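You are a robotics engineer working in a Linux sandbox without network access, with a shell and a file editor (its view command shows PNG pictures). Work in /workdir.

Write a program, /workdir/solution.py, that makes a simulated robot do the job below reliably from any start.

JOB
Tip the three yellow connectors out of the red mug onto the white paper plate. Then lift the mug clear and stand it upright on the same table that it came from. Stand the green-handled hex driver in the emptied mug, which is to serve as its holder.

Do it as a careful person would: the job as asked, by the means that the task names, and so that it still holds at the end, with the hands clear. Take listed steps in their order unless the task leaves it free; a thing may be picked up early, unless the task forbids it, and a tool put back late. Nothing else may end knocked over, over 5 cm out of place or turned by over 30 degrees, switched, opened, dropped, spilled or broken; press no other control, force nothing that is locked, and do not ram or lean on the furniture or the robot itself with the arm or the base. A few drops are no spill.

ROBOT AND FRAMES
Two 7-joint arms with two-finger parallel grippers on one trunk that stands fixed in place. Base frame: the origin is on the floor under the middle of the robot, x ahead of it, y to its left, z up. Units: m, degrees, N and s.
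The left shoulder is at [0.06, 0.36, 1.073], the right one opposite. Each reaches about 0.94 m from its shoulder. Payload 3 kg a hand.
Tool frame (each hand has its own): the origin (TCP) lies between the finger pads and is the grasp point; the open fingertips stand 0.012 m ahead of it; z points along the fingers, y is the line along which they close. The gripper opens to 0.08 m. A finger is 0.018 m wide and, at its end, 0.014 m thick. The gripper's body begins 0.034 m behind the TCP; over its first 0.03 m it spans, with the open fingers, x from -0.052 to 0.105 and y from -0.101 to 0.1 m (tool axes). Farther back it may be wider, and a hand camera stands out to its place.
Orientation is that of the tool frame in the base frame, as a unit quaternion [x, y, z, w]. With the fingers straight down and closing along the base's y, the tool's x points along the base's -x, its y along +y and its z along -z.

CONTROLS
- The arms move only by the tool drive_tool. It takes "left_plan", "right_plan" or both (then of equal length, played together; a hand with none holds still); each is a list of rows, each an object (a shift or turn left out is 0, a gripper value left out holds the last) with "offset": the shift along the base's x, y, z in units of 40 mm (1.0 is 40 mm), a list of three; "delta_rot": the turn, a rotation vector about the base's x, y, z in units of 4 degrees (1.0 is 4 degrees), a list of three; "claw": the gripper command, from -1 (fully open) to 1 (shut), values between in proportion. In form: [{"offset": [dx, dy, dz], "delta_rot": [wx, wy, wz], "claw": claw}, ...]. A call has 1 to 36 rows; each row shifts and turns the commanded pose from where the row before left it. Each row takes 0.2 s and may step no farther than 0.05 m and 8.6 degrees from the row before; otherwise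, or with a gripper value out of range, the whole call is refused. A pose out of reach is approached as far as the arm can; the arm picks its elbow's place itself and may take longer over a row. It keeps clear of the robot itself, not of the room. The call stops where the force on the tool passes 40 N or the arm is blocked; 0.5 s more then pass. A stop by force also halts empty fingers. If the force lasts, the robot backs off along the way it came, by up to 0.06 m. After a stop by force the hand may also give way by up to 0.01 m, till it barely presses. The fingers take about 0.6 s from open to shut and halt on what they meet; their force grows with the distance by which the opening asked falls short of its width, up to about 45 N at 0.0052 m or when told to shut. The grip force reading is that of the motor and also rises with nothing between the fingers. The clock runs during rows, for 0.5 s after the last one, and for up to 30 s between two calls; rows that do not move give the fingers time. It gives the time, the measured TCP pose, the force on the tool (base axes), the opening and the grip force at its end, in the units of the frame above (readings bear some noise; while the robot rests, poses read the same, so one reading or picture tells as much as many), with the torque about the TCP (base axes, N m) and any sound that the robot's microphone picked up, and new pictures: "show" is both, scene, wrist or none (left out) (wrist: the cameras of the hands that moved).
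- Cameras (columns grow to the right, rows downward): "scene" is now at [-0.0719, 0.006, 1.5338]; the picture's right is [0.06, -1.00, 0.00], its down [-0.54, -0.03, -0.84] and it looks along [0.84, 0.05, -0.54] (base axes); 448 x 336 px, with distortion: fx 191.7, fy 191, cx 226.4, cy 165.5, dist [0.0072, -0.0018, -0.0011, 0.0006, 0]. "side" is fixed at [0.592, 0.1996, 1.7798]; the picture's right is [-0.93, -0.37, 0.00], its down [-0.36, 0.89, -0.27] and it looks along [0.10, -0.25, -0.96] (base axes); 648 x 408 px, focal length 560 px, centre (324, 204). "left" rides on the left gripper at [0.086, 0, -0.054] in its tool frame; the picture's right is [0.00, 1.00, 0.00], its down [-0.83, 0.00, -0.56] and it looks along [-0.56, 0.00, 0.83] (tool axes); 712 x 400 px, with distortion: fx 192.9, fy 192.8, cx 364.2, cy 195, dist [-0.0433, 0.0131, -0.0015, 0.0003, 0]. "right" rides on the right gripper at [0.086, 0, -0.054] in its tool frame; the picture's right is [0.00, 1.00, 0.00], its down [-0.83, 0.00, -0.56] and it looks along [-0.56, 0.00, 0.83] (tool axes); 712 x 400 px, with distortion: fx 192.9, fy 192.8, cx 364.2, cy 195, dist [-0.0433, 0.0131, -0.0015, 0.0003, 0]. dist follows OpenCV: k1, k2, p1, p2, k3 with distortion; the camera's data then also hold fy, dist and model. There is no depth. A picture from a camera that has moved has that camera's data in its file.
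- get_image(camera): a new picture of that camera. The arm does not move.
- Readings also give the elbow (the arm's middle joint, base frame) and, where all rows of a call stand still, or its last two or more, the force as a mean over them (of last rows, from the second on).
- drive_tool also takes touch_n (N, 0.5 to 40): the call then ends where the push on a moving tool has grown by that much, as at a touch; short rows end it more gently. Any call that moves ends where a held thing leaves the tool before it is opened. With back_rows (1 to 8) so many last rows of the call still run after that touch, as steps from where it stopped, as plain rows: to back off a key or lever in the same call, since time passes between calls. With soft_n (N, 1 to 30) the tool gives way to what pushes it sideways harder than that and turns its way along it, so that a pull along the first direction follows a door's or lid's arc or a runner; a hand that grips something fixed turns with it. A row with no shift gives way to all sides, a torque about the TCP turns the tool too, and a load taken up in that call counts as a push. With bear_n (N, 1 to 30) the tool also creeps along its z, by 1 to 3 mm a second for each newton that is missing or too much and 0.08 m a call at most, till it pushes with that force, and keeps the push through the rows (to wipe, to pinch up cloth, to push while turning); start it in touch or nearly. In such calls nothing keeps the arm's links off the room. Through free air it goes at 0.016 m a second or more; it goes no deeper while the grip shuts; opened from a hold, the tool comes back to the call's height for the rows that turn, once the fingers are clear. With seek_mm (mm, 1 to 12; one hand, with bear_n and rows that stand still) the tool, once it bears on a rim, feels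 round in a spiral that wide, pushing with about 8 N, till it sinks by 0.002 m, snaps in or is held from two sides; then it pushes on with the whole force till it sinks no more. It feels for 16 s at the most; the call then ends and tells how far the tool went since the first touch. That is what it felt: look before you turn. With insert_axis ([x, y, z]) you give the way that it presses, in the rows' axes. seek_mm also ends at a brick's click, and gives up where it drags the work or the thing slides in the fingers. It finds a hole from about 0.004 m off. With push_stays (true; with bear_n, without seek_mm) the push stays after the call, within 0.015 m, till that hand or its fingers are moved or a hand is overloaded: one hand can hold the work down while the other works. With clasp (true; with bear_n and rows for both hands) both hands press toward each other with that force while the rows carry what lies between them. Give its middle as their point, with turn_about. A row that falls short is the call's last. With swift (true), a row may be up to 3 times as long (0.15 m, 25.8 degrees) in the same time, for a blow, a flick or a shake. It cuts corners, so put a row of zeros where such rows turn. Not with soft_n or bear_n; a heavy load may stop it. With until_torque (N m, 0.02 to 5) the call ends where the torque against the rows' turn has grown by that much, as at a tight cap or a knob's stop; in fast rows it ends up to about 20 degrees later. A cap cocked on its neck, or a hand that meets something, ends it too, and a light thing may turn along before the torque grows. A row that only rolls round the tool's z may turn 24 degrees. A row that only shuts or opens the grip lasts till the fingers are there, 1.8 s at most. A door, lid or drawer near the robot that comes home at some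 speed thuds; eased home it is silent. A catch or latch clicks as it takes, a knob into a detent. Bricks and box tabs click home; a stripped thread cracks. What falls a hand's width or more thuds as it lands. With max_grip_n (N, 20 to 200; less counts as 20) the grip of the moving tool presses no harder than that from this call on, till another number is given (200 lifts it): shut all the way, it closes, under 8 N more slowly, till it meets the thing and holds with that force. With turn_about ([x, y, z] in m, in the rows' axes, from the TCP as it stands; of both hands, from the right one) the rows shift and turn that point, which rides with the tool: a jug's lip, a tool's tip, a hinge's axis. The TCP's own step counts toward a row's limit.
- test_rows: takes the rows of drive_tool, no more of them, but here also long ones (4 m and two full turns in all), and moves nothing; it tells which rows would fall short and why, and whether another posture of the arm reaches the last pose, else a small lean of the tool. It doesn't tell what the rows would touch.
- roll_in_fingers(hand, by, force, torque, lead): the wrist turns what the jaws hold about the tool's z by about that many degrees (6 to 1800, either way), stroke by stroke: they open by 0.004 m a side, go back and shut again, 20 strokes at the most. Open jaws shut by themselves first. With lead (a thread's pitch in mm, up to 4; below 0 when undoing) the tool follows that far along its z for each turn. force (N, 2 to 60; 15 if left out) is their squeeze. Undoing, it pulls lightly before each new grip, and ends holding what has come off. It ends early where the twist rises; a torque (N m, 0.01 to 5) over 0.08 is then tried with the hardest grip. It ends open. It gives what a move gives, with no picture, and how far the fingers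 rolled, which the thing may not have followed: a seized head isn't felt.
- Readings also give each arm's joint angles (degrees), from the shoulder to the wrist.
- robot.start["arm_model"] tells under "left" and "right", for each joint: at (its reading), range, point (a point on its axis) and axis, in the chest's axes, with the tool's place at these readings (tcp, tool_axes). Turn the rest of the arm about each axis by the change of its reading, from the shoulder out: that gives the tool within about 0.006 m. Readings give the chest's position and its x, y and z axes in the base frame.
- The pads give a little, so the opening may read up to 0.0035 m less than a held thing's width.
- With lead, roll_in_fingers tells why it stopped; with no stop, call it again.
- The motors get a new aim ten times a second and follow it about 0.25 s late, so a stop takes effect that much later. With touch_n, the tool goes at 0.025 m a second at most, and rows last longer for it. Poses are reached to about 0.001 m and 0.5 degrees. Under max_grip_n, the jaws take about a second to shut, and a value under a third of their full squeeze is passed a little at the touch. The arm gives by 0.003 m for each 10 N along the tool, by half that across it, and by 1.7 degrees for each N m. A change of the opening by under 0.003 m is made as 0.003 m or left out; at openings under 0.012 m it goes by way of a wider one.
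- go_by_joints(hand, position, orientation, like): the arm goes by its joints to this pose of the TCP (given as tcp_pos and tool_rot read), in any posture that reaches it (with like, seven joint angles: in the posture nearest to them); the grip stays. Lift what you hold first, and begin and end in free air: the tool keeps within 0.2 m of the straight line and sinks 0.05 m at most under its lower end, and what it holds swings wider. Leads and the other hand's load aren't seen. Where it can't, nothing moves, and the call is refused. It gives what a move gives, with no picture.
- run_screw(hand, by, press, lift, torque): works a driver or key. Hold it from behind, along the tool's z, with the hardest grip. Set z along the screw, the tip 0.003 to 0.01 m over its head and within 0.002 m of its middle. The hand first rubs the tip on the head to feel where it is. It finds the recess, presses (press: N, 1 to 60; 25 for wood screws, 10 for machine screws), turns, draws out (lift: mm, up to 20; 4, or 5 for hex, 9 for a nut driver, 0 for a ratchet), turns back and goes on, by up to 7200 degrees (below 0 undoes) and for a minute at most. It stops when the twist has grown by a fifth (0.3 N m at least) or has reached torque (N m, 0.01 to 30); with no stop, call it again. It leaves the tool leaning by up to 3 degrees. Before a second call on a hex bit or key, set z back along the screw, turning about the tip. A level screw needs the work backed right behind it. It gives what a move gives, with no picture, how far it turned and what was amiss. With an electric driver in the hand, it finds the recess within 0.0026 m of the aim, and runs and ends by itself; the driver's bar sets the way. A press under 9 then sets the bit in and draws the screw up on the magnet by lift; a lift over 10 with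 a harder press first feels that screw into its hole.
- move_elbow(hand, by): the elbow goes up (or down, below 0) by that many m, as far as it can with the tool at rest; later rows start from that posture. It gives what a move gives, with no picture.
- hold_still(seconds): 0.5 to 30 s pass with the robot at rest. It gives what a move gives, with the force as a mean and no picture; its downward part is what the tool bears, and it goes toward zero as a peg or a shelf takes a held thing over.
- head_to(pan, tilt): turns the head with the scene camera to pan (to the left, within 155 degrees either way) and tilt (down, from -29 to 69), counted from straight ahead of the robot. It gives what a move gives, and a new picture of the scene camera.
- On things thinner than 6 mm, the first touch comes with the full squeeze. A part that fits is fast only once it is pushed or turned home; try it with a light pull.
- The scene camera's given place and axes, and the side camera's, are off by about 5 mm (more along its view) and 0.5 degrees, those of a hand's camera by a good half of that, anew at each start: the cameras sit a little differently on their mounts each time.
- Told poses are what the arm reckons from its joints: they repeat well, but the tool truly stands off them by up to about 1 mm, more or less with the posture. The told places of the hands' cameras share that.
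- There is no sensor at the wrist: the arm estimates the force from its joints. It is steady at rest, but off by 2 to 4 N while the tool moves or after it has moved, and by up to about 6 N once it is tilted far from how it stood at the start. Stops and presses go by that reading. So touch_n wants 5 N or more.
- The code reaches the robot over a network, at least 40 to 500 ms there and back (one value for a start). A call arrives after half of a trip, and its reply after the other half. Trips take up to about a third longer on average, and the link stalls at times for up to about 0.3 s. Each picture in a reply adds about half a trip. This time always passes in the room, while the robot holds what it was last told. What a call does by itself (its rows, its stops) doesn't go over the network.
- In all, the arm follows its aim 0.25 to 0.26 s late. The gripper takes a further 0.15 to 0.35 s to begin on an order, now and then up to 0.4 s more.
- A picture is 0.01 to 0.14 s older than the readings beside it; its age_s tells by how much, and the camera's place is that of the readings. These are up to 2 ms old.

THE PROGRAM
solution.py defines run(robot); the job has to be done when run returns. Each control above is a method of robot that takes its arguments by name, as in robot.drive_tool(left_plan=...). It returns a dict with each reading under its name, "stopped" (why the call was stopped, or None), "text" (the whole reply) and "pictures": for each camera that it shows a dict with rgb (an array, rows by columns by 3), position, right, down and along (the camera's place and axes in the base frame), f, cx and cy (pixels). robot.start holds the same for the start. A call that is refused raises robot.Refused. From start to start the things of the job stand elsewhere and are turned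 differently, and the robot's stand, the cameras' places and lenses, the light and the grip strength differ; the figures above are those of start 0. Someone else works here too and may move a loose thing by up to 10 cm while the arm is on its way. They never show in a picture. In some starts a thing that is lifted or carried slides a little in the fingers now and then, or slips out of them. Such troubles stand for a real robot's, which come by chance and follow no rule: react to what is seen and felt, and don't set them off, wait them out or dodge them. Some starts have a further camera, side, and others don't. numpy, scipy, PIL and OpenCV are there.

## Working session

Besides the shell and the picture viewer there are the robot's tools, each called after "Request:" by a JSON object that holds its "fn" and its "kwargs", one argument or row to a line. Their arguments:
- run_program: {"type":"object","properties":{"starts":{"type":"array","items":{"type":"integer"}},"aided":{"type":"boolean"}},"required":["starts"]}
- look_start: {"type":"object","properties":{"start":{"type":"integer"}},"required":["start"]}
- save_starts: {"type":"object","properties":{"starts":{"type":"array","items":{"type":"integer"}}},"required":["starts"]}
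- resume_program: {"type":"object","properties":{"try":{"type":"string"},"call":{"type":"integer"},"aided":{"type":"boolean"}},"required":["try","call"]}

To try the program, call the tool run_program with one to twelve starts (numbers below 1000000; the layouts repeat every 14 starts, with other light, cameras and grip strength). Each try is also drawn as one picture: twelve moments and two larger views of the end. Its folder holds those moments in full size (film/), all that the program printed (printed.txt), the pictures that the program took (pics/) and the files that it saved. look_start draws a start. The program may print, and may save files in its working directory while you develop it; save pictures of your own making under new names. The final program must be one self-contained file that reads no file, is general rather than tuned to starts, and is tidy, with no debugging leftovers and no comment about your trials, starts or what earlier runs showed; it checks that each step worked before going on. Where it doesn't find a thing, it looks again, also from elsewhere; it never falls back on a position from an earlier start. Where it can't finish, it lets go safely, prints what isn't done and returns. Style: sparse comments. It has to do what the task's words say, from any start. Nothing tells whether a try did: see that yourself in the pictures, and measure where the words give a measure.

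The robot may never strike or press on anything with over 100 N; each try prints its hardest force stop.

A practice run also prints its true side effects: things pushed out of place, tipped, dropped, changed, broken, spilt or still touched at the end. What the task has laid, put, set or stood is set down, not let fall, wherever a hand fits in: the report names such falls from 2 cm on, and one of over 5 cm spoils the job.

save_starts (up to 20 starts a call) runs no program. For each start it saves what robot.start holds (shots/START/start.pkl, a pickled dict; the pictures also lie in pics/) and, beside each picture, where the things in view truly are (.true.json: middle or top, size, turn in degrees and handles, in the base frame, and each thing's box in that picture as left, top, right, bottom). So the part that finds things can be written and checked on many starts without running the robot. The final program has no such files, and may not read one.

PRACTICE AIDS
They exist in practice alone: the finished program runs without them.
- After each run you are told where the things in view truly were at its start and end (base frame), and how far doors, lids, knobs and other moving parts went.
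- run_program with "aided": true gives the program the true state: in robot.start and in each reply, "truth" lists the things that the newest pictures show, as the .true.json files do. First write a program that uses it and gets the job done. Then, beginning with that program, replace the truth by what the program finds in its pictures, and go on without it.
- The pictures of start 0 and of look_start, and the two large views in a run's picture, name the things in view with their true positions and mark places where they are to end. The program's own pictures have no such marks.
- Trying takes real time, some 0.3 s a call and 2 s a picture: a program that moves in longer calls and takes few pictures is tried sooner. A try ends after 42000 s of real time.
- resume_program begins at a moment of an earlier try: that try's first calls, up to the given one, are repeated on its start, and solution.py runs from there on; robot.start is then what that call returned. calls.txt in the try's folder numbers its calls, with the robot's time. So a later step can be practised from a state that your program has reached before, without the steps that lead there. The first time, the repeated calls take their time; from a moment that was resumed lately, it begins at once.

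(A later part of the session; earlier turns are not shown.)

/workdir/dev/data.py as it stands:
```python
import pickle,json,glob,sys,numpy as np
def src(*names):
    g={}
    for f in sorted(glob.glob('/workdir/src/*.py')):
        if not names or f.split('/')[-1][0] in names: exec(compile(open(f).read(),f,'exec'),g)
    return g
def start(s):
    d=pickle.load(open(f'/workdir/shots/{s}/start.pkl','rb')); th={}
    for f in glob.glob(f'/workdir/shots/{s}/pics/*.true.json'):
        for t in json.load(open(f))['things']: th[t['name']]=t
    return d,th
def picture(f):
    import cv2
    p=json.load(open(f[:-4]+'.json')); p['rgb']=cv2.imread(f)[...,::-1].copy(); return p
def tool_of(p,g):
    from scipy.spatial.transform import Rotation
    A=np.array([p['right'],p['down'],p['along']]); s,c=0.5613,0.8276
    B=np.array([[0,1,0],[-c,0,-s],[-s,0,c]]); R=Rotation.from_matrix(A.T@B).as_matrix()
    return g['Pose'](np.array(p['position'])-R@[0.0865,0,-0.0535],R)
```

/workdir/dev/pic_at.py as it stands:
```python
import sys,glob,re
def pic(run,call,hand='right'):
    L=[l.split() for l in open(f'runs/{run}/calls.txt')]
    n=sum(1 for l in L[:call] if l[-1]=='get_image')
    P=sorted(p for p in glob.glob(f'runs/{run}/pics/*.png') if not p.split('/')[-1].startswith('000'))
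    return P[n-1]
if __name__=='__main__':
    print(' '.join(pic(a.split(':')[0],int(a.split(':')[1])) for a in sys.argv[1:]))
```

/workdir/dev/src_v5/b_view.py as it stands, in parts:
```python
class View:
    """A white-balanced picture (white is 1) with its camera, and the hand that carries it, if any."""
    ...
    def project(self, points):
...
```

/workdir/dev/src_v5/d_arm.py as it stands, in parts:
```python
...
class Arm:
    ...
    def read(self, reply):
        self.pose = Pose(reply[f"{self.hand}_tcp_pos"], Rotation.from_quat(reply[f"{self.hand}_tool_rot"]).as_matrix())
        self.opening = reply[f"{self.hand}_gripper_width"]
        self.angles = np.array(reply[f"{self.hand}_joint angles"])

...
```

```bash
cd /workdir; grep -E "find_connectors" runs/041_start183/log.txt | head -8 | cut -c1-150; echo; head -24 runs/041_start186/log.txt | cut -c1-260; echo; grep -E "SETBACK|hooked|take_mug|take_driver|plan_driver" runs/041_start18[67]/log.txt | cut -c6-170; grep -h plan_driver runs/041_start{169,183,150,138}/log.txt | cut -c1-140
python3 - <<'E'
import sys,re; sys.path.insert(0,'dev')
from pic_at import pic
import cv2,numpy as np
from data import *
g=src(); globals().update(g)
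C=[int(m) for m in re.findall(r's c(\d+) find_connectors',open('runs/041_start183/log.txt').read())][:4]
T=[]
for c in C:
    f=pic('041_start183',c); p=picture(f); v=View(p); u=v.project(np.array([0.727,-0.37,0.75])).astype(int)
    T.append(cv2.resize(cv2.imread(f)[u[1]-35:u[1]+35,u[0]-35:u[0]+35],(350,350),interpolation=cv2.INTER_CUBIC))
cv2.imwrite('view/h.png',np.hstack(T))
E
```

```text
94s c56 find_connectors [([-8, -6], 2)] true [] 
98s c58 find_connectors [([-7, -8], 2)] true [] 
102s c60 find_connectors [([-9, -5], 2)] true [] 
106s c62 find_connectors [([-8, -8], 2)] true [] 
109s c64 find_connectors [([-7, -8], 2)] true [] 
114s c66 find_connectors [([-10, -5], 2)] true [] 
117s c68 find_connectors [([-8, -6], 2)] true [] 
123s c71 find_connectors [([-8, -6], 2)] true [] 

0s c2 search_mug ov 0.83 [660, 18, 739] yaw -1 tilt 0 
0s c2 spot_mug [660, 18, 739] yaw -1 tilt 0 
0s c2 find_plate [666, -264, 739] score 0.73 
0s c2 spot_driver [626, 317, 748] yaw -5 tilt -0 
0s c2 plan_pour None 
0s c2 free_spot [0, 0, 0] 
0s c2 empty_mug SETBACK no arm can tip the mug over the plate
7s c4 clear_hands done 
7s c6 refit_mug ov 0.83 [660, 19, 739] yaw 1 tilt 0 
7s c6 spot_mug [660, 19, 739] yaw 1 tilt 0 
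7s c6 find_plate [666, -264, 739] score 0.70 
7s c6 spot_driver [626, 319, 748] yaw -5 tilt -0 
7s c7 plan_pour ('right', 'p [-64, 0, 70] z [ 0.84  0.   -0.54] x [0.54 0.   0.84]', (array([0., 0., 0.]), -90, 0.5)) 
16s c10 refit_mug ov 0.87 [658, 20, 739] yaw -0 tilt 0 
19s c13 refit_mug ov 0.87 [658, 20, 739] yaw 0 tilt 0 
21s c15 refit_mug ov 0.88 [658, 20, 740] yaw 0 tilt 0 
24s c17 refit_mug ov 0.84 [658, 20, 740] yaw -0 tilt 0 
26s c19 refit_mug ov 0.83 [658, 20, 739] yaw -0 tilt 0 
29s c22 fit_held_mug ov 0.83 tcp in mug [-64, -1, 73] [660, 19, 769] yaw -1 tilt 1 
29s c22 take_mug table 0.7394 w 0.0137 force 38.5 (1.1)
29s c22 find_plate [664, -258, 739] score 0.73 
32s c24 fit_held_mug ov 0.83 tcp in mug [-64, -2, 73] [661, -68, 770] yaw -34 tilt 0 
32s c24 find_plate [668, -258, 739] score 0.72 
37s c26 fit_held_mug ov 0.79 tcp in mug [-65, 1, 73] [656, -127, 792] yaw -64 tilt 46 

041_start186/log.txt:0s c2 empty_mug SETBACK no arm can tip the mug over the plate
041_start186/log.txt:29s c22 take_mug table 0.7394 w 0.0137 force 38.5 (1.1)
041_start186/log.txt:102s c66 plan_driver p [-28, 0, 6] z [ 0.34  0.   -0.94] x [-0.94  0.   -0.34] yaw -90 room 0.021 spare 21 
041_start186/log.txt:125s c80 take_driver w 0.0162 [626, 320, 777] yaw -4 tilt -0 
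041_start186/log.txt:129s c82 insert_driver SETBACK it slipped out of the fingers
041_start186/log.txt:129s c82 stand_driver SETBACK it slipped out of the fingers
041_start186/log.txt:129s c83 mug_hooked False tcp [626, 174, 964] [] 
041_start186/log.txt:146s c94 plan_driver p [-23, -1, 7] z [-0.41  0.15 -0.9 ] x [-0.84  0.31  0.44] yaw -90 room 0.027 spare 49 
041_start186/log.txt:171s c108 take_driver w 0.0169 [676, 155, 777] yaw 39 tilt 0 
041_start187/log.txt:29s c19 take_mug table 0.7398 w 0.0138 force 29.4 (1.1)
041_start187/log.txt:116s c65 plan_driver p [-12, 0, 4] z [ 0.  0. -1.] x [-1.  0.  0.] yaw -90 room 0.060 spare 43 (1.3)
041_start187/log.txt:143s c79 take_driver w 0.0164 [610, 375, 778] yaw -5 tilt 0 
041_start187/log.txt:146s c81 insert_driver SETBACK it slipped out of the fingers
041_start187/log.txt:146s c81 stand_driver SETBACK it slipped out of the fingers
041_start187/log.txt:146s c82 mug_hooked False tcp [599, 362, 907] [] 
041_start187/log.txt:164s c93 plan_driver p [-12, 0, 4] z [ 0.  0. -1.] x [-1.  0.  0.] yaw -90 room 0.060 spare 46 (1.6)
041_start187/log.txt:194s c108 take_driver SETBACK it slipped out of the fingers
041_start187/log.txt:194s c108 stand_driver SETBACK it slipped out of the fingers
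041_start187/log.txt:194s c109 mug_hooked False tcp [616, 353, 782] [] 
041_start187/log.txt:215s c121 plan_driver p [-12, 0, 4] z [ 0.  0. -1.] x [-1.  0.  0.] yaw -90 room 0.060 spare 50 (1.2)
041_start187/log.txt:243s c135 take_driver w 0.0164 [622, 365, 778] yaw 38 tilt -0 
88s c63 plan_driver p [-11, 0, 5] z [-0.16 -0.06 -0.98] x [-0.93 -0.34  0.17] yaw -90 room 0.018 spare 33 (1.3)
216s c122 plan_driver p [-12, 0, 4] z [ 0.  0. -1.] x [ 1. -0.  0.] yaw None room 0.022 spare 15 (1.2)
257s c145 plan_driver p [-12, 0, 4] z [ 0.  0. -1.] x [-1.  0.  0.] yaw -90 room 0.048 spare 30 (1.4)
98s c63 plan_driver p [-12, 0, 4] z [ 0.  0. -1.] x [-1.  0.  0.] yaw -90 room 0.044 spare 35 (1.5)
88s c65 plan_driver p [-11, 0, 5] z [-0.16 -0.06 -0.98] x [-0.93 -0.34  0.17] yaw -90 room 0.024 spare 10 (1.5)
120s c85 plan_driver p [-12, 0, 4] z [ 0.  0. -1.] x [-1.  0.  0.] yaw -90 room 0.046 spare 16 (1.5)
```

View /workdir/view/h.png

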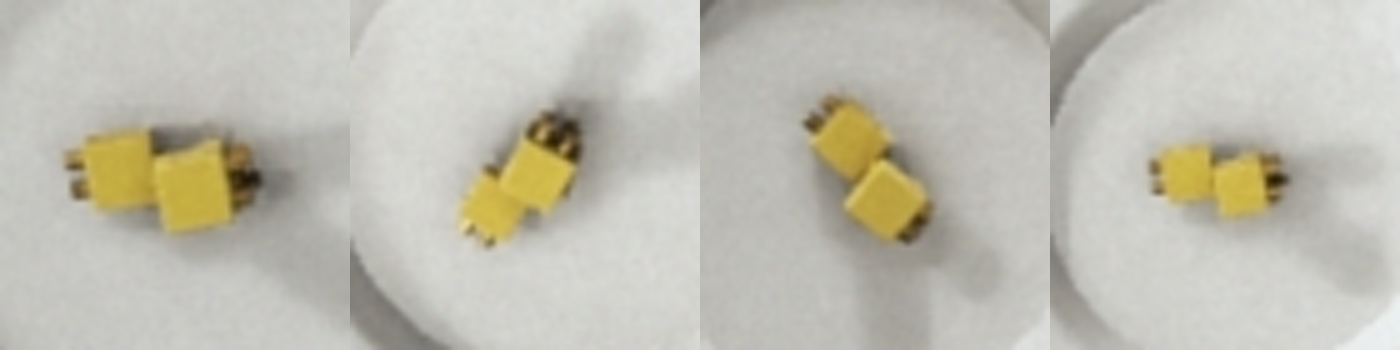

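```bash
cd /workdir; wc -l src/*.py; cat src/a_geometry.py src/b_view.py
```

```text
  103 src/a_geometry.py
   98 src/b_view.py
  324 src/c_find.py
  154 src/d_arm.py
   92 src/e_poses.py
  558 src/f_job.py
 1329 total
"""Tip the connectors from the mug onto the plate, stand the mug down, stand the hex driver in it."""
import itertools

import cv2
import numpy as np
from scipy.optimize import least_squares, minimize
from scipy.spatial import cKDTree
from scipy.spatial.transform import Rotation

X, Y, Z = np.eye(3)
DOWN = np.diag([-1.0, 1.0, -1.0])

# Mug frame: origin under the middle of its foot, z toward the mouth, handle toward -x.
MUG_R, MUG_H, MUG_FLOOR, MOUTH_R = 0.039, 0.095, 0.007, 0.0365
HANDLE = np.array([(-0.040, 0.072), (-0.046, 0.077), (-0.054, 0.079), (-0.065, 0.075), (-0.0715, 0.065),
                   (-0.073, 0.055), (-0.070, 0.042), (-0.061, 0.026), (-0.051, 0.019), (-0.039, 0.015)])
HANDLE_TOP, LOOP_HEIGHT = (-0.0635, 0, 0.0705), 0.06
PLATE_R, PLATE_H, WELL_R = 0.11, 0.018, 0.065
CONNECTORS, CONNECTOR_AREA = 3, 270  # mm^2 from above
TALLEST, CARRY_HEIGHT, STANDOFF, HOVER, BRINK = 0.15, 0.03, 0.075, 0.11, 94

# Driver frame: origin in the middle of its green grip, x toward the tip.
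GRIP_R, GRIP_LENGTH, BUTT, TIP = 0.0085, 0.085, -0.0525, 0.1195

# Tool frame.
CAMERA = np.array([0.086, 0.0, -0.054])
OPEN, AJAR, SHUT, FINGERTIP = 0.08, 0.04, 0.001, 0.0125
STRAIGHT_ELBOW, LEVEL_TOOL = 30.0, 100.0
BODY = [((-0.027, 0.027), (-0.105, 0.105), (-0.11, -0.034)),
        ((0.075, 0.115), (-0.02, 0.02), (-0.08, -0.045)),
        ((-0.05, 0.05), (-0.05, 0.05), (-0.25, -0.11))]


def turn(axis, degrees):
    return Rotation.from_rotvec(np.radians(degrees) * np.asarray(axis, float)).as_matrix()


def unit(vector):
    return vector / np.linalg.norm(vector)


def heading(degrees):
    return turn(Z, degrees)[:, 0]


def azimuth(vector):
    return np.degrees(np.arctan2(vector[1], vector[0]))


def wrap(degrees, middle=0.0):
    return (degrees - middle + 180) % 360 - 180 + middle


def turn_between(first, second):
    return Rotation.from_matrix(second.R @ first.R.T).as_rotvec(degrees=True)


def flat_distance(a, b):
    return np.linalg.norm((np.asarray(a) - b)[..., :2], axis=-1)


def circle(radius, height=0.0, count=48):
    angles = np.linspace(0, 2 * np.pi, count, endpoint=False)
    return np.stack([radius * np.cos(angles), radius * np.sin(angles), np.full(count, height)], 1)


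def box(spans, spacing=1.0):
    ticks = [np.linspace(low, high, int(abs(high - low) / spacing) + 2) for low, high in spans]
    return np.array(list(itertools.product(*ticks)))


class Pose:
    def __init__(self, position, rotation=np.eye(3)):
        self.p, self.R = np.array(position, float), rotation

    def __matmul__(self, other):
        return Pose(self.place(other.p), self.R @ other.R)

    def __add__(self, shift):
        return Pose(self.p + shift, self.R)

    def place(self, points):
        return np.asarray(points) @ self.R.T + self.p

    def inverse(self):
        return Pose(-self.R.T @ self.p, self.R.T)

    def backed(self, distance):
        return self + -distance * self.R[:, 2]

    def tilt(self):
        return np.degrees(np.arccos(np.clip(self.R[2, 2], -1, 1)))

    def lowest(self, points):
        return self.place(points)[:, 2].min()


FINGERS = box([(-0.009, 0.009), (-AJAR / 2 - 0.014, AJAR / 2 + 0.014), (-0.03, FINGERTIP)], 0.02)
HOUSING = np.vstack([box(spans, 0.025) for spans in BODY])
HAND = np.vstack([FINGERS, HOUSING])
MUG_MIDDLE = Pose(MUG_H / 2 * Z)
CONNECTOR_POINTS = box([(-0.008, 0.008), (-0.008, 0.008), (0, 0.008)])
DRIVER_POINTS = np.linspace(BUTT, TIP, 18)[:, None] * X


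class View:
    """A white-balanced picture (white is 1) with its camera, and the hand that carries it, if any."""

    def __init__(self, picture, tool=None, opening=0.08, mount_error=np.zeros(3)):
        rgb = cv2.GaussianBlur(picture["rgb"].astype(np.float32), (0, 0), 0.6)
        pale = rgb[(np.ptp(rgb, axis=2) < 0.3 * rgb.max(2)) & (rgb.max(2) < 250)]
        level = pale.mean(1)
        self.rgb = rgb / np.median(pale[level > 0.6 * np.percentile(level, 97)], axis=0)
        self.grey = self.rgb.mean(2)
        self.axes = np.array([picture["right"], picture["down"], picture["along"]], float)
        self.focal = np.array([picture["f"], picture.get("fy", picture["f"])])
        self.centre = np.array([picture["cx"], picture["cy"]])
        self.lens = np.array(picture.get("dist", np.zeros(5)), float)
        self.eye = np.array(picture["position"], float)
        self.tool = tool
        self.open = np.ones(self.grey.shape, np.float32)
        if tool is not None:
            self.eye += tool.R @ mount_error
            self.hide_hand(opening)

    def hide_hand(self, opening):
        parts = [box(BODY[0], 0.02) * [0.8, 1, 1]]
        for side in (-1, 1):
            inner = side * opening / 2
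            parts.append(box([(-0.01, 0.01), (inner, inner + side * 0.015), (-0.007, 0.013)]))
            parts.append(box([(-0.011, 0.011), (inner + side * 0.008, inner + side * 0.026), (-0.036, -0.005)]))
        for part in parts:
            self.open[self.outline(self.tool.place(part))] = 0

    def outline(self, points):
        pixels = self.project(points)
        pixels = pixels[np.abs(pixels).max(1) < 2000].round().astype(np.int32)
        mask = np.zeros(self.grey.shape, np.uint8)
        if len(pixels):
            cv2.fillConvexPoly(mask, cv2.convexHull(pixels), 1)
        return mask > 0

    def project(self, points):
        local = (np.asarray(points) - self.eye) @ self.axes.T
        depth = np.maximum(local[..., 2], 1e-4)
        x, y = local[..., 0] / depth, local[..., 1] / depth
        k1, k2, p1, p2, k3 = self.lens
        r2 = np.minimum(x * x + y * y, 5.0)
        gain = 1 + r2 * (k1 + r2 * (k2 + r2 * k3))
        xy = np.clip(x * y, -2.5, 2.5)
        bent = np.stack([x * gain + 2 * p1 * xy + p2 * (r2 + 2 * np.minimum(x * x, 5.0)),
                         y * gain + 2 * p2 * xy + p1 * (r2 + 2 * np.minimum(y * y, 5.0))], -1)
        return np.clip(bent * self.focal + self.centre, -3000, 3000)

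    def ray(self, pixel):
        raw = ((np.asarray(pixel, float) - self.centre) / self.focal).reshape(1, 1, 2)
        return unit(np.append(cv2.undistortPoints(raw, np.eye(3), self.lens), 1) @ self.axes)

    def on_level(self, pixel, height):
        ray = self.ray(pixel)
        return self.eye + ray * (height - self.eye[2]) / min(ray[2], -1e-3)

    def sample(self, image, points):
        pixels = self.project(points).astype(np.float32)
        rows = pixels.reshape(-1, pixels.shape[-2], 2)
        values = cv2.remap(image.astype(np.float32), rows, None, cv2.INTER_LINEAR)
        return values.reshape(pixels.shape[:-1] + image.shape[2:])

    def red(self):
        r, g, b = np.moveaxis(self.rgb, 2, 0)
        return (r > 1.7 * np.maximum(g, b)) & (r - np.maximum(g, b) > 0.12)

    def redness(self):
        """Share of each pixel that is red, scaled by the strongest red near it."""
        r, g, b = np.moveaxis(self.rgb, 2, 0)
        chroma = np.maximum(r - g - np.abs(g - b) - 0.02, 0)
        strongest = np.maximum(cv2.dilate(chroma, np.ones((5, 5))), 0.12)
        return np.clip(2.2 * chroma / strongest - 0.55, 0, 1)

    def green(self):
        r, g, b = np.moveaxis(self.rgb, 2, 0)
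        return (g - np.maximum(r, b) > 0.025 + 0.13 * g) & (self.open > 0)

    def yellow(self, purity=0.38):
        r, g, b = np.moveaxis(self.rgb, 2, 0)
        return (g - b > 0.02 + purity * g) & (g > 0.58 * r) & (g < 1.02 * r) & (self.open > 0)

    def bare(self):
        """Where the picture shows a pale, even surface, as the table's is."""
        smooth = cv2.GaussianBlur(self.grey, (0, 0), 0.8)
        slope = np.hypot(cv2.Sobel(smooth, -1, 1, 0), cv2.Sobel(smooth, -1, 0, 1)) / 8
        busy = (slope > 0.04 * smooth) | (smooth < 0.35) | (np.ptp(self.rgb, axis=2) > 0.3 * smooth)
        busy = cv2.morphologyEx(busy.astype(np.uint8), cv2.MORPH_CLOSE, np.ones((13, 13)))
        return (busy == 0) & (self.open > 0)


def blobs(mask, least):
    """Area and middle pixel of each patch of a mask, the largest first."""
    _, _, stats, middles = cv2.connectedComponentsWithStats(mask.astype(np.uint8))
    found = [(area, middle) for area, middle in zip(stats[1:, 4], middles[1:]) if area >= least]
    return sorted(found, key=lambda blob: -blob[0])
```

```bash
cd /workdir; cat src/c_find.py
```

```text
def mount_error(view):
    """How far a hand's camera sits off its told place, from the outline of the open finger pads."""
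    outline = np.array([(0.0106, 0.0479, 0.0086), (0.0106, 0.04, 0.0086), (-0.0078, 0.04, 0.0086),
                        (-0.0078, 0.04, -0.005), (-0.0078, 0.0479, -0.005), (0.0106, 0.0479, -0.005)])
    pads = np.array([outline, outline * [1, -1, 1]])

    def cost(millimetres, gap):
        corners = view.project(view.tool.place(pads - millimetres / 1000))
        edges = np.roll(corners, -1, 1) - corners
        out = edges[..., ::-1] * [1, -1] / np.linalg.norm(edges, axis=2, keepdims=True)
        out *= np.sign(((corners - corners.mean(1, keepdims=True)) * out).sum(2, keepdims=True))
        points = corners[:, :, None] + np.linspace(0.15, 0.85, 8)[:, None] * edges[:, :, None]
        outer, inner = (cv2.remap(view.grey, (points + step * out[:, :, None]).reshape(12, 8, 2).astype(np.float32),
                                  None, cv2.INTER_LINEAR) for step in (gap, -gap))
        return -((outer - inner) / (outer + inner + 0.1)).mean(1) @ np.tile([1, 0.3, 0.3, 1, 1, 1], 2)

    rough = min(box([(-8, 8)] * 3, 2.1), key=lambda shift: cost(shift, 2.5))
    fit = minimize(cost, rough, args=(1.5,), method="Nelder-Mead",
                   options={"initial_simplex": rough + np.eye(4, 3), "xatol": 0.05, "fatol": 1e-3})
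    return fit.x / 1000 if fit.fun < -1.5 else np.zeros(3)


def handle_rings():
    along = np.gradient(HANDLE, axis=0)
    across = along[:, ::-1] * [1, -1] / np.linalg.norm(along, axis=1, keepdims=True)
    section = circle(1, count=10)
    flat = HANDLE[:, None] + 0.0042 * section[None, :, :1] * across[:, None]
    return np.stack([flat[..., 0], np.tile(0.0072 * section[:, 1], (len(HANDLE), 1)), flat[..., 1]], -1)


MUG_BODY = np.vstack([circle(MUG_R - 0.006), circle(MUG_R - 0.001, 0.006), circle(MUG_R, MUG_H)])
MUG_HANDLE = handle_rings()
MUG_POINTS = np.vstack([MUG_BODY, MUG_HANDLE.reshape(-1, 3)])


def draw_mug(view, mug, corner, shape):
    """The red parts of a mug at this pose, as they would show in a window of the picture."""
    canvas = np.zeros((shape[0] * 3, shape[1] * 3), np.uint8)

    def pixels(points):
        return ((view.project(mug.place(points)) - corner + 0.5) * 3 - 0.5).round().astype(np.int32)

    rings = pixels(MUG_HANDLE)
    for part in [pixels(MUG_BODY)] + [np.vstack(pair) for pair in zip(rings, rings[1:])]:
        cv2.fillConvexPoly(canvas, cv2.convexHull(part), 255)
    eye = mug.inverse().place(view.eye) - MUG_H * Z
    if eye[2] > 0:
        red_rim = min(MUG_R - MOUTH_R, 0.0005 + 2.3 * np.linalg.norm(eye) / view.focal[0])
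        cv2.fillConvexPoly(canvas, cv2.convexHull(pixels(circle(MUG_R - red_rim, MUG_H))), 0)
    return cv2.resize(canvas, shape[::-1], interpolation=cv2.INTER_AREA).astype(np.float32) / 255


def fit_mug(views, pose_of, count, stiffness=0.0):
    """Fit pose_of(count numbers, in mm or degrees) to the red in the views; also gives the overlap, 0 to 1."""
    windows = []
    for view in views:
        pixels = view.project(pose_of(np.zeros(count)).place(MUG_POINTS))
        low = np.maximum(pixels.min(0) - 25, 0).astype(int)
        high = np.minimum(pixels.max(0) + 25, view.grey.shape[::-1]).astype(int)
        if (high - low).min() > 30:
            crop = np.s_[low[1]:high[1], low[0]:high[0]]
            windows.append((view, low, view.redness()[crop] * view.open[crop], view.open[crop]))
    numbers = np.zeros(count)
    if not windows:
        return pose_of(numbers), 0.0

    def pairs(values):
        return [(draw_mug(view, pose_of(values), low, red.shape) * free, red) for view, low, red, free in windows]

    def misfit(values, blur):
        parts = [cv2.GaussianBlur(drawn - red, (0, 0), blur)[::2, ::2].ravel() for drawn, red in pairs(values)]
        return np.concatenate(parts + [stiffness * values])

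    for blur in (5.0, 2.5, 1.2):
        def slopes(values, blur):
            return np.stack([misfit(values + step, blur) - misfit(values - step, blur)
                             for step in 0.5 * np.eye(count)], 1)

        numbers = least_squares(misfit, numbers, slopes, args=(blur,), x_scale=5.0, ftol=2e-3, max_nfev=10).x
    both = pairs(numbers)
    union = sum(np.maximum(*pair).sum() for pair in both)
    return pose_of(numbers), sum(np.minimum(*pair).sum() for pair in both) / max(union, 1)


def fit_standing_mug(views, guess, free_height=False):
    def pose_of(v):
        return Pose(guess.p + np.array([v[0], v[1], v[3] if free_height else 0]) / 1000, turn(Z, 1.5 * v[2]) @ guess.R)

    return fit_mug(views, pose_of, 4 if free_height else 3)


def fit_fallen_mug(views, guess):
    def pose_of(v):
        middle = (guess @ MUG_MIDDLE).p + np.array([v[0], v[1], 0]) / 1000
        return Pose(middle, turn(Z, 1.5 * v[2]) @ guess.R @ turn(Z, 1.5 * v[3])) @ MUG_MIDDLE.inverse()

    return fit_mug(views, pose_of, 4)


def refit_mug(views, mug, free_height=False):
    return fit_fallen_mug(views, mug) if mug.tilt() > 1 else fit_standing_mug(views, mug, free_height)


def swung_poses(view, guess):
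    """Where to seek a held mug: as it was, swung toward the camera till its rim lies on red, or sagging."""
    yield guess
    gaps = cv2.distanceTransform((view.redness() < 0.5).astype(np.uint8), cv2.DIST_L2, 3)
    swung = [Pose(np.zeros(3), turn(Y, swing)) @ guess for swing in range(0, 70, 3)]
    shifts = box([(-0.015, 0.015), (-0.004, 0.004), (-0.015, 0.015)], 0.0041)
    rims = np.array([pose.place(circle(MUG_R, MUG_H, 24)) + shifts[:, None] for pose in swung])
    scores = view.sample(np.exp(-gaps / 6), view.tool.place(rims)).mean(2)
    swing, shift = np.unravel_index(scores.argmax(), scores.shape)
    yield swung[swing] + shifts[shift]
    for swing in (-20, -40, 20, -60):
        yield Pose(np.zeros(3), turn(Y, swing)) @ guess


def fit_held_mug(view, guess):
    """A mug between the pads shifts and turns mainly in their plane."""
    def pose_of(v):
        slide = Pose(np.array([v[0], 0.3 * v[1], v[2]]) / 1000,
                     Rotation.from_rotvec([0.3 * v[3], v[4], 0.3 * v[5]], degrees=True).as_matrix())
        return view.tool @ slide @ seed

    fits = []
    for seed in swung_poses(view, guess):
        fits.append(fit_mug([view], pose_of, 6, stiffness=0.05))
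        if fits[-1][1] > 0.65:
            break
    mug, overlap = max(fits, key=lambda fit: fit[1])
    return view.tool.inverse() @ mug, overlap


def mug_hooked(view):
    """With its handle round the shut fingers, the mug hides their dark pads."""
    pads = view.tool.place(box([(0.01, 0.01), (-0.003, 0.003), (-0.003, 0.006)], 0.002))
    return view.sample(view.red() | (view.grey > 0.6), pads).mean() > 0.6


def locate_red(views):
    """The place where the lines of sight to mug-sized red patches meet."""
    sights = [(view, view.ray(pixel), area) for view in views for area, pixel in blobs(view.red(), 25)[:3]]
    best, most = None, 0.0
    for (a, ray_a, _), (b, ray_b, _) in itertools.combinations(sights, 2):
        if a is b or abs(ray_a @ ray_b) > 0.98:
            continue
        reach = np.linalg.lstsq(np.stack([ray_a, -ray_b], 1), b.eye - a.eye, rcond=None)[0]
        point = (a.eye + reach[0] * ray_a + b.eye + reach[1] * ray_b) / 2
        areas = [area * ((point - view.eye) @ view.axes[2] / view.focal[0]) ** 2 for view, ray, area in sights
                 if np.linalg.norm(np.cross(point - view.eye, ray)) < 0.025]
        if reach.min() > 0.1 and len(areas) > 1 and sum(np.minimum(areas, 0.005)) > max(most, 0.002):
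            best, most = point, sum(np.minimum(areas, 0.005))
    return best


def search_mug(views, foot, free_height=False):
    """Fit a standing mug near foot with its handle tried all round."""
    mug, _ = max((fit_standing_mug(views, Pose(foot, turn(Z, yaw)), free_height) for yaw in range(0, 360, 60)),
                 key=lambda fit: fit[1])
    return fit_standing_mug(views, mug, free_height)


def search_fallen_mug(views, foot):
    """Fit a mug that lies on its side near foot, whichever way."""
    guesses = [Pose(foot + MUG_R * Z, turn(Z, yaw) @ turn(Y, 90) @ turn(Z, roll)) @ MUG_MIDDLE.inverse()
               for yaw in range(0, 360, 45) for roll in (-110, 110)]
    mug, _ = max((fit_fallen_mug(views, guess) for guess in guesses), key=lambda fit: fit[1])
    return fit_fallen_mug(views, mug)


def level_grid(middle, half, step):
    ticks = np.arange(-half, half + step / 2, step)
    return middle + ticks[None, :, None] * X + ticks[:, None, None] * Y


def find_plate(views, table, near, within):
    """The middle of the plate, from its round rim and well, and how clearly they show (0 to 1)."""
    step, total, seen = 0.002, 0.0, 0.0
    for radius, height, weight in ((PLATE_R, PLATE_H, 1.0), (0.077, 0.013, 0.4), (WELL_R, 0.004, 0.4)):
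        grid = level_grid(np.append(near[:2], table + height), within + PLATE_R + 0.01, step)
        spokes = level_grid(np.zeros(3), radius + 3 * step - radius % step, step)
        ring = np.exp(-((np.linalg.norm(spokes, axis=2) - radius) / 0.002) ** 2)
        ring *= weight / ring.sum()
        twice = 2 * np.arctan2(spokes[..., 1], spokes[..., 0])
        for view in views:
            grey = cv2.GaussianBlur(view.sample(view.grey, grid), (0, 0), 0.8)
            usable = cv2.erode((view.sample(view.open, grid) > 0.99).astype(np.float32), np.ones((5, 5)))
            gx, gy = cv2.Sobel(grey, -1, 1, 0) / 8, cv2.Sobel(grey, -1, 0, 1) / 8
            scale = usable / (gx * gx + gy * gy + 0.012 ** 2)
            total = total + cv2.filter2D((gx * gx - gy * gy) * scale, -1, ring * np.cos(twice))
            total = total + cv2.filter2D(2 * gx * gy * scale, -1, ring * np.sin(twice))
            seen = seen + cv2.filter2D(usable, -1, ring)
    score = total / np.maximum(seen, 0.8 * len(views) ** 0.7) * (flat_distance(grid, near) <= within)
    best = np.unravel_index(score.argmax(), score.shape)
    return np.append(grid[best][:2], table), score[best]


def green_bar(view, plane, half):
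    """The driver's grip in the xy plane of a pose: its two ends, its width and how much of it shows green."""
    step = 0.001
    grid = level_grid(np.zeros(3), half, step)
    green = (view.sample(view.green(), plane.place(grid)) > 0.5).astype(np.uint8)
    count, labels = cv2.connectedComponents(cv2.dilate(green, np.ones((29, 29))))
    if count < 2:
        return None
    points = grid[(labels == np.bincount(labels[green > 0]).argmax()) & (green > 0)]
    if len(points) < 250:
        return None
    middle, size, angle = cv2.minAreaRect((points[:, :2] * 1000).astype(np.float32))
    along = plane.R @ heading(angle if size[0] > size[1] else angle + 90)
    middle = plane.place(np.append(middle, 0) / 1000)
    sight = view.eye - middle
    overhang = GRIP_R * (sight @ along) / abs(sight @ plane.R[:, 2])
    return middle + 0.6 * overhang * along, along, max(size) / 1000 - abs(overhang), min(size) / 1000


def find_driver(view, table):
    """The lying driver's pose: origin in the middle of its green grip, x toward its tip."""
    for _, pixel in blobs(view.green(), 12)[:4]:
        bar = green_bar(view, Pose(view.on_level(pixel, table + GRIP_R)), 0.11)
        if bar is None:
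            continue
        middle, along, length, width = bar
        if abs(length - GRIP_LENGTH) > 0.018 or width > 0.045:
            continue
        ends = [Pose(middle, turn(Z, azimuth(way))) for way in (along, -along)]
        return max(ends, key=lambda driver: tip_evidence(view, driver))
    return None


def tip_evidence(view, driver):
    """Grows where a dark cap lies behind the grip and a thin brass shaft ahead of it."""
    half = GRIP_LENGTH / 2
    cap = box([(-half - 0.009, -half - 0.004), (-0.004, 0.004), (0, 0.002)], 0.002)
    shaft = np.linspace(half + 0.015, half + 0.07, 20)[:, None] * X
    colours = view.sample(view.rgb, driver.place(shaft + np.linspace(-0.012, 0.012, 25)[:, None, None] * Y))
    brass = (colours[..., 0] - colours[..., 2]).mean(1)
    return 4 * (brass[7:-7].max() - np.median(brass)) - np.median(view.sample(view.grey, driver.place(cap)))


def driver_lies_at(view, driver):
    """Glare may whiten a face of the grip, so any green across it counts."""
    lines = np.linspace(-0.035, 0.035, 24)[:, None, None] * X + np.linspace(-0.011, 0.011, 23)[:, None] * Y
    shown = view.sample(view.open, driver.place(lines)).mean(1) > 0.5
    return (view.sample(view.green(), driver.place(lines)) > 0.5).any(1)[shown].sum() >= 0.22 * shown.sum()


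def measure_held_driver(view, tool, guess):
    """The driver's pose in the tool frame, as another camera sees it in the plane of the pads."""
    plane = tool @ Pose(guess.p, turn(X, 90))
    bar = green_bar(view, plane, 0.08)
    if bar is None or abs(bar[2] - GRIP_LENGTH) > 0.014 or bar[3] > 0.032:
        return None
    along = tool.R.T @ bar[1]
    along *= np.sign(along @ guess.R[:, 0])
    return pinched(Pose(tool.inverse().place(bar[0]), np.stack([along, guess.R[:, 1], guess.R[:, 2]], 1)))


def pinched(driver):
    """A driver's pose in the tool frame once the shut pads have drawn it into their plane."""
    along, across = unit(driver.R[:, 0] * [1, 0, 1]), Y * np.sign(driver.R[1, 1])
    return Pose(driver.p * [1, 0, 1], np.stack([along, across, np.cross(along, across)], 1))


def driver_stands_in(views, mug):
    """Whether all views show green at one place well above the mug's mouth."""
    space = np.vstack([level_grid(mug.p + (MUG_H + height) * Z, 0.08, 0.002) for height in (0.025, 0.032, 0.039)])
    return np.all([view.sample(view.green(), space) > 0.5 for view in views], axis=0).sum() > 20


def yellow_in_mug(view, mug):
    """In the shade of the mug, yellow shows as a dull brown."""
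    mouth = view.outline(mug.place(circle(MOUTH_R - 0.003, MUG_H)))
    return bool(blobs(view.yellow(purity=0.16) & mouth, 0.004 * mouth.sum() + 4))


def find_connectors(view, plate):
    """The places of the yellow patches on and round the plate, and how many connectors each is worth."""
    grid = level_grid(plate + 0.01 * Z, 0.24, 0.001)
    patches = (view.sample(view.yellow(), grid) > 0.5).astype(np.uint8)
    patches = cv2.morphologyEx(patches, cv2.MORPH_CLOSE, np.ones((3, 3)))
    patches = cv2.morphologyEx(patches, cv2.MORPH_OPEN, np.ones((5, 5)))
    return [(grid[round(row), round(column)], max(round(area / CONNECTOR_AREA), 1))
            for area, (column, row) in blobs(patches, 0.25 * CONNECTOR_AREA) if area < 5 * CONNECTOR_AREA]


class Clutter:
    """What may stand on the table round a thing: all that the views do not show in front of bare table."""

    def __init__(self, views, table, thing, known=np.zeros((0, 3))):
        grid = level_grid(np.append(thing.mean(0)[:2], table), 0.32, 0.008)
        masks = [np.dstack([view.bare(), view.open]) for view in views]

        def clear(height):
            votes, voters = np.sum([view.sample(mask, grid + height * Z) > 0.5 for view, mask in zip(views, masks)],
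                                   axis=0).transpose(2, 0, 1)
            return 3 * votes > voters

        bare = clear(0.0) | (cKDTree(np.vstack([thing, known])[:, :2]).query(grid[..., :2])[0] < 0.035)
        wide = cv2.morphologyEx(clear(0.0).astype(np.uint8), cv2.MORPH_OPEN, np.ones((5, 5)))
        wide[len(wide) // 2, len(wide) // 2] = 1
        top = cv2.fillConvexPoly(np.zeros_like(wide), cv2.convexHull(cv2.findNonZero(wide)), 1)
        top[[0, -1]] = 0
        self.beyond = cKDTree(grid[top == 0][:, :2])
        self.covered = cKDTree(np.vstack([grid[~bare | (top == 0)], known])[:, :2])
        standing = cv2.morphologyEx((~bare).astype(np.uint8) & top, cv2.MORPH_OPEN, np.ones((3, 3))) > 0
        points = [known]
        for height in np.arange(0.008, TALLEST, 0.008):
            standing &= ~clear(height)
            if height > 0.03:
                points.append(grid[standing] + height * Z)
        self.things = cKDTree(np.vstack(points))

    def room(self, points):
        return self.things.query(points, distance_upper_bound=0.06)[0].min(initial=0.06)

    def inside(self, point):
        return self.beyond.query(point[:2])[0]

    def margin(self, points):
        """How much bare table there is round these points, seen from above."""
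        return self.covered.query(np.reshape(points, (-1, 3))[:, :2])[0].min()
```

```bash
cd /workdir; cat src/d_arm.py src/e_poses.py
```

```text
class Setback(Exception):
    """A step has not worked, so things have to be looked at anew."""


class Chain:
    """An arm's joints, for telling beforehand how easily it takes a pose."""

    def __init__(self, start, hand):
        model = start["arm_model"][hand]
        chest = Pose(start["chest position"], np.array(start["chest axes"]).T)
        self.zero, self.limits = np.array(model["at"]), np.array(model["range"])
        self.points, self.axes = chest.place(model["point"]), np.array(model["axis"]) @ chest.R.T
        self.tool = chest @ Pose(model["tcp"], np.array(model["tool_axes"]).T)

    def forward(self, angles):
        link, points, axes = Pose(np.zeros(3)), [], []
        turns = Rotation.from_rotvec(self.axes * (angles - self.zero)[:, None], degrees=True).as_matrix()
        for point, axis, rotation in zip(self.points, self.axes, turns):
            points.append(link.place(point))
            axes.append(link.R @ axis)
            link = link @ Pose(point - rotation @ point, rotation)
        return link @ self.tool, np.array(points), np.array(axes)

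    def solve(self, pose):
        """Joint angles with the elbow up, and the degrees to spare before a limit (below 0: out of reach)."""
        angles, spare = self.converge(pose, self.zero * [1, 1, 0, 1, 1, 1, 1])
        if angles[5] < 0:
            flipped = np.append(angles[:4], [angles[4] + 180, -angles[5], angles[6]])
            return max((angles, spare), self.converge(pose, flipped), key=lambda solution: solution[1])
        return angles, spare

    def converge(self, pose, angles):
        free = [0, 1, 3, 4, 5]
        for _ in range(20):
            tool, points, axes = self.forward(angles)
            error = np.append(pose.p - tool.p, 0.3 * (pose.R[:, 2] - tool.R[:, 2]))
            if np.linalg.norm(error) < 0.001:
                break
            slopes = np.hstack([np.cross(axes, tool.p - points), 0.3 * np.cross(axes, tool.R[:, 2])])[free]
            step = np.degrees(np.linalg.solve(slopes @ slopes.T + 2e-4 * np.eye(5), slopes @ error))
            angles[free] += step * min(1, 25 / np.abs(step).max())
            angles[3] = max(angles[3], STRAIGHT_ELBOW)
        roll = azimuth(tool.R.T @ pose.R[:, 0]) * np.sign(axes[6] @ tool.R[:, 2])
        angles[4], angles[6] = wrap(angles[4]), wrap(angles[6] + roll, self.limits[6].mean())
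        spare = min((angles - self.limits[:, 0]).min(), (self.limits[:, 1] - angles).min(), angles[3] - STRAIGHT_ELBOW)
        return angles, spare if np.linalg.norm(error) < 0.001 else -1.0

    def reaches(self, poses, spare):
        return all(self.solve(pose)[1] > spare for pose in poses)


def subdivide(start, poses, step, swing):
    path = []
    for last, pose in zip([start] + poses, poses):
        rotation = turn_between(last, pose)
        count = int(max(np.linalg.norm(pose.p - last.p) / step, np.linalg.norm(rotation) / swing) + 0.999) or 1
        path += [Pose(last.p + share * (pose.p - last.p), turn(rotation, share) @ last.R)
                 for share in np.arange(1, count + 1) / count]
    return path


def bearing_mug(mug, held):
    """The tool pose for a held mug's pose; where the wrist would dip too low, for that of its lowest edge alone."""
    tool = mug @ held.inverse()
    if tool.tilt() < LEVEL_TOOL:
        tool = Pose(tool.p, turn(unit(np.cross(Z, tool.R[:, 2])), LEVEL_TOOL - tool.tilt()) @ tool.R)
    edge = MUG_BODY[(tool @ held).place(MUG_BODY)[:, 2].argmin()]
    return tool + (mug.place(edge) - (tool @ held).place(edge))


class Arm:
    def __init__(self, robot, hand):
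        self.robot, self.hand = robot, hand
        self.side = 1 if hand == "left" else -1
        self.chain = Chain(robot.start, hand)
        self.load = self.held = self.pinch = self.width = self.view = None
        self.floor, self.wary = 0.0, False
        self.read(robot.start)
        self.mount = mount_error(View(robot.start["pictures"][hand], self.pose, self.opening))

    def read(self, reply):
        self.pose = Pose(reply[f"{self.hand}_tcp_pos"], Rotation.from_quat(reply[f"{self.hand}_tool_rot"]).as_matrix())
        self.opening = reply[f"{self.hand}_gripper_width"]
        self.angles = np.array(reply[f"{self.hand}_joint angles"])

    def look(self):
        picture = self.robot.get_image(camera=self.hand)["pictures"][self.hand]
        self.view = View(picture, self.pose, self.opening, self.mount)
        return self.view

    def plan(self, path):
        return {f"{self.hand}_plan": [
            {"offset": ((pose.p - last.p) / 0.04).tolist(), "delta_rot": (turn_between(last, pose) / 4).tolist()}
            for last, pose in zip([self.pose] + path, path)]}

    def can_follow(self, poses):
        try:
            return "would fall short" not in self.robot.test_rows(**self.plan(poses))["text"]
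        except self.robot.Refused:
            return False

    def move(self, poses, step=0.04, swing=8.0, touch=None):
        """Go through the poses; with touch (N), stop at a touch and tell whether there was one."""
        if min(pose.lowest(HOUSING) for pose in poses) < min(self.floor, self.pose.lowest(HOUSING) - 0.001):
            raise Setback(f"the {self.hand} hand would meet the table")
        options = {"touch_n": touch or 20} if touch or self.wary else {}
        while poses:
            path = subdivide(self.pose, poses, step, min(swing, 3) if self.wary else swing)
            path, poses = path[:36], path[36:]
            reply = self.robot.drive_tool(**self.plan(path), **options)
            self.read(reply)
            stop = reply["stopped"] or ""
            if self.load is not None and (self.opening < (self.width - SHUT) / 3 or "left the tool" in stop):
                self.load = self.held = None
                self.grip(0)
                raise Setback("it slipped out of the fingers")
            if stop and touch:
                return True
            if stop or np.linalg.norm(self.pose.p - path[-1].p) > 0.008:
                self.wary = True
                raise Setback(f"the {self.hand} arm fell short: {stop}")
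        return False

    def carry(self, poses, **options):
        """As move, for poses of the held thing."""
        return self.move([bearing_mug(pose, self.held) if self.load is MUG_POINTS else pose @ self.held.inverse()
                          for pose in poses], **options)

    def shift(self, places, **options):
        """As move, for places of the TCP, without turning."""
        return self.move([Pose(place, self.pose.R) for place in places], **options)

    def grip(self, opening):
        claw = 1 - 2 * opening / OPEN
        self.read(self.robot.drive_tool(**{f"{self.hand}_plan": [{"claw": claw}]}))

    def hold(self, load, held):
        self.load, self.held, self.pinch, self.width = load, held, held.inverse().p, self.opening

    def raised(self, pose, level):
        """The pose, lifted if need be till the hand and its load are above a level."""
        points = HAND if self.load is None else np.vstack([HAND, self.held.place(self.load)])
        return pose + max(level - pose.lowest(points), 0) * Z

    def route(self, goal, level):
        """Up to a level, across while the wrist turns the way that its joints allow, and down."""
        first, last = self.raised(self.pose, level), self.raised(goal, level)
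        change = self.chain.solve(last)[0] - self.angles
        count = int(np.abs(change).max() / 35) + 1
        between = [Pose(first.p + share * (last.p - first.p), self.chain.forward(self.angles + share * change)[0].R)
                   for share in np.arange(1, count) / count]
        return [first] + [self.raised(pose, level) for pose in between] + [last, goal]


def watching(target, yaw, slope, distance):
    """The tool pose whose camera sees the target along yaw, slope degrees below level, clear of the fingers."""
    rotation = turn(Z, yaw) @ turn(Y, min(slope - 66, 0)) @ DOWN
    return Pose(target - distance * turn(Z, yaw) @ turn(Y, slope) @ X - rotation @ CAMERA, rotation)


def handle_grip(slope):
    """The tool in the mug's frame, pinching the top of the handle with the camera above."""
    return Pose(HANDLE_TOP, turn(Y, slope - 90) @ DOWN @ turn(Z, 180))


def rim_grips():
    """Tool poses in the mug's frame with a finger on either side of its wall, the plainest first."""
    return [Pose((MUG_R - 0.002) * heading(angle) + (MUG_H - 0.011) * Z,
                 turn(Z, angle) @ turn(X, slant) @ turn(Z, flip) @ DOWN)
            for slant, angle, flip in itertools.product(
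                (0, 22, -22, 35, -35, 48, -48), sorted(range(-130, 131, 10), key=abs), (90, -90))]


def above(mug, table):
    return mug + (table + CARRY_HEIGHT - mug.lowest(MUG_POINTS)) * Z


def righting(mug, table, swing=0.0):
    """The mug's way, just clear of the table, till it is upright and has swung round by so many degrees."""
    axis, middle = unit(np.cross(mug.R[:, 2], Z) + 1e-9 * X), (mug @ MUG_MIDDLE).p
    rotations = [turn(Z, min(2 * share, 1) * swing) @ turn(axis, share * mug.tilt()) @ mug.R
                 for share in np.linspace(0, 1, 9)]
    return [above(Pose(middle, rotation) @ MUG_MIDDLE.inverse(), table) for rotation in rotations]


def settling(mug, table):
    """A leaning mug's way down onto the edge of its foot, and about that edge till it stands."""
    axis = unit(np.cross(mug.R[:, 2], Z) + 1e-9 * X)
    edge = min(mug.place(circle(MUG_R - 0.003)), key=lambda point: point[2])
    return [Pose(np.append(edge[:2], table), turn(axis, share * mug.tilt())) @ (mug + -edge)
            for share in np.linspace(0, 1, 5)]


def dragging(spot):
    """The tool's way for drawing a mug that hangs on the fingers over the edge of its foot, till it stands."""
    return [Pose(spot + ahead * X + height * Z, handle_grip(33).R)
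            for ahead, height in ((0.07, 0.14), (0.06, 0.103), (-0.005, 0.098), (-0.035, 0.081), (-0.054, LOOP_HEIGHT))]


def pouring(plate, yaw, tilt):
    """The mug with its lip low over the plate's well, short of the middle by about the connectors' run."""
    rotation = turn(Z, yaw) @ turn(Y, tilt)
    return Pose(plate - 0.045 * heading(yaw) + CARRY_HEIGHT * Z - rotation @ [MUG_R, 0, MUG_H], rotation)


def carrying(mug, plate, yaw, upright):
    """The mug's way from its place to the brink of pouring: low, and upright for that share of it."""
    start, end = (mug @ MUG_MIDDLE).p, (pouring(plate, yaw, BRINK) @ MUG_MIDDLE).p
    way = []
    for share in np.linspace(0, 1, 9):
        tilt = BRINK * max(share - upright, 0) / (1 - upright)
        rotation = turn(Z, yaw + (1 - share) * wrap(azimuth(mug.R[:, 0]) - yaw)) @ turn(Y, tilt)
        middle = Pose(start + min(share / 0.8, 1) * (end - start), rotation)
        way.append(above(middle @ MUG_MIDDLE.inverse(), plate[2]))
    return way


def driver_grips():
    """Tool poses in the lying driver's frame, each with a cost that grows as it departs from the plain one."""
    grips = []
    for flip, lean, along, roll, skew in itertools.product(
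            (0, 180), (0, 10, -10, -18, -26, 20, 32), (-0.012, -0.026, 0.01, 0.03), (0, -7, 7), (0, -10, 10, -20, 20)):
        rotation = turn(Z, skew) @ turn(X, roll) @ turn(Y, -lean) @ turn(Z, flip) @ DOWN
        lift = -GRIP_R - (FINGERS @ rotation[2]).min()
        grip = Pose(along * X + lift * rotation[:, 2] / rotation[2, 2], rotation)
        if grip.lowest(HOUSING) > 0.004:
            cost = flip / 90 + abs(lean) / 20 + abs(along + 0.012) / 0.015 + abs(roll) / 4 + abs(skew) / 10
            grips.append((cost, grip))
    return grips


def inserting(mug, yaw):
    """The driver's way into the mug, tip first, leaning ever more toward yaw as it will when let go."""
    way = []
    for back, height, lean in ((0, MUG_H + 0.05, 12), (0, MUG_H + 0.015, 12), (0.012, 0.05, 17),
                               (0.023, MUG_FLOOR + 0.012, 26), (0.023, MUG_FLOOR, 26)):
        rotation = turn(Z, yaw + 180) @ turn(Y, 90 - lean)
        way.append(Pose(mug.p - back * heading(yaw) + height * Z - TIP * rotation[:, 0], rotation))
    return way


def solid_mug(mug):
    rings = [circle(MUG_R, height, 32) for height in np.linspace(0, MUG_H, 12)]
    return mug.place(np.vstack(rings + [MUG_POINTS, np.zeros(3)]))
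```

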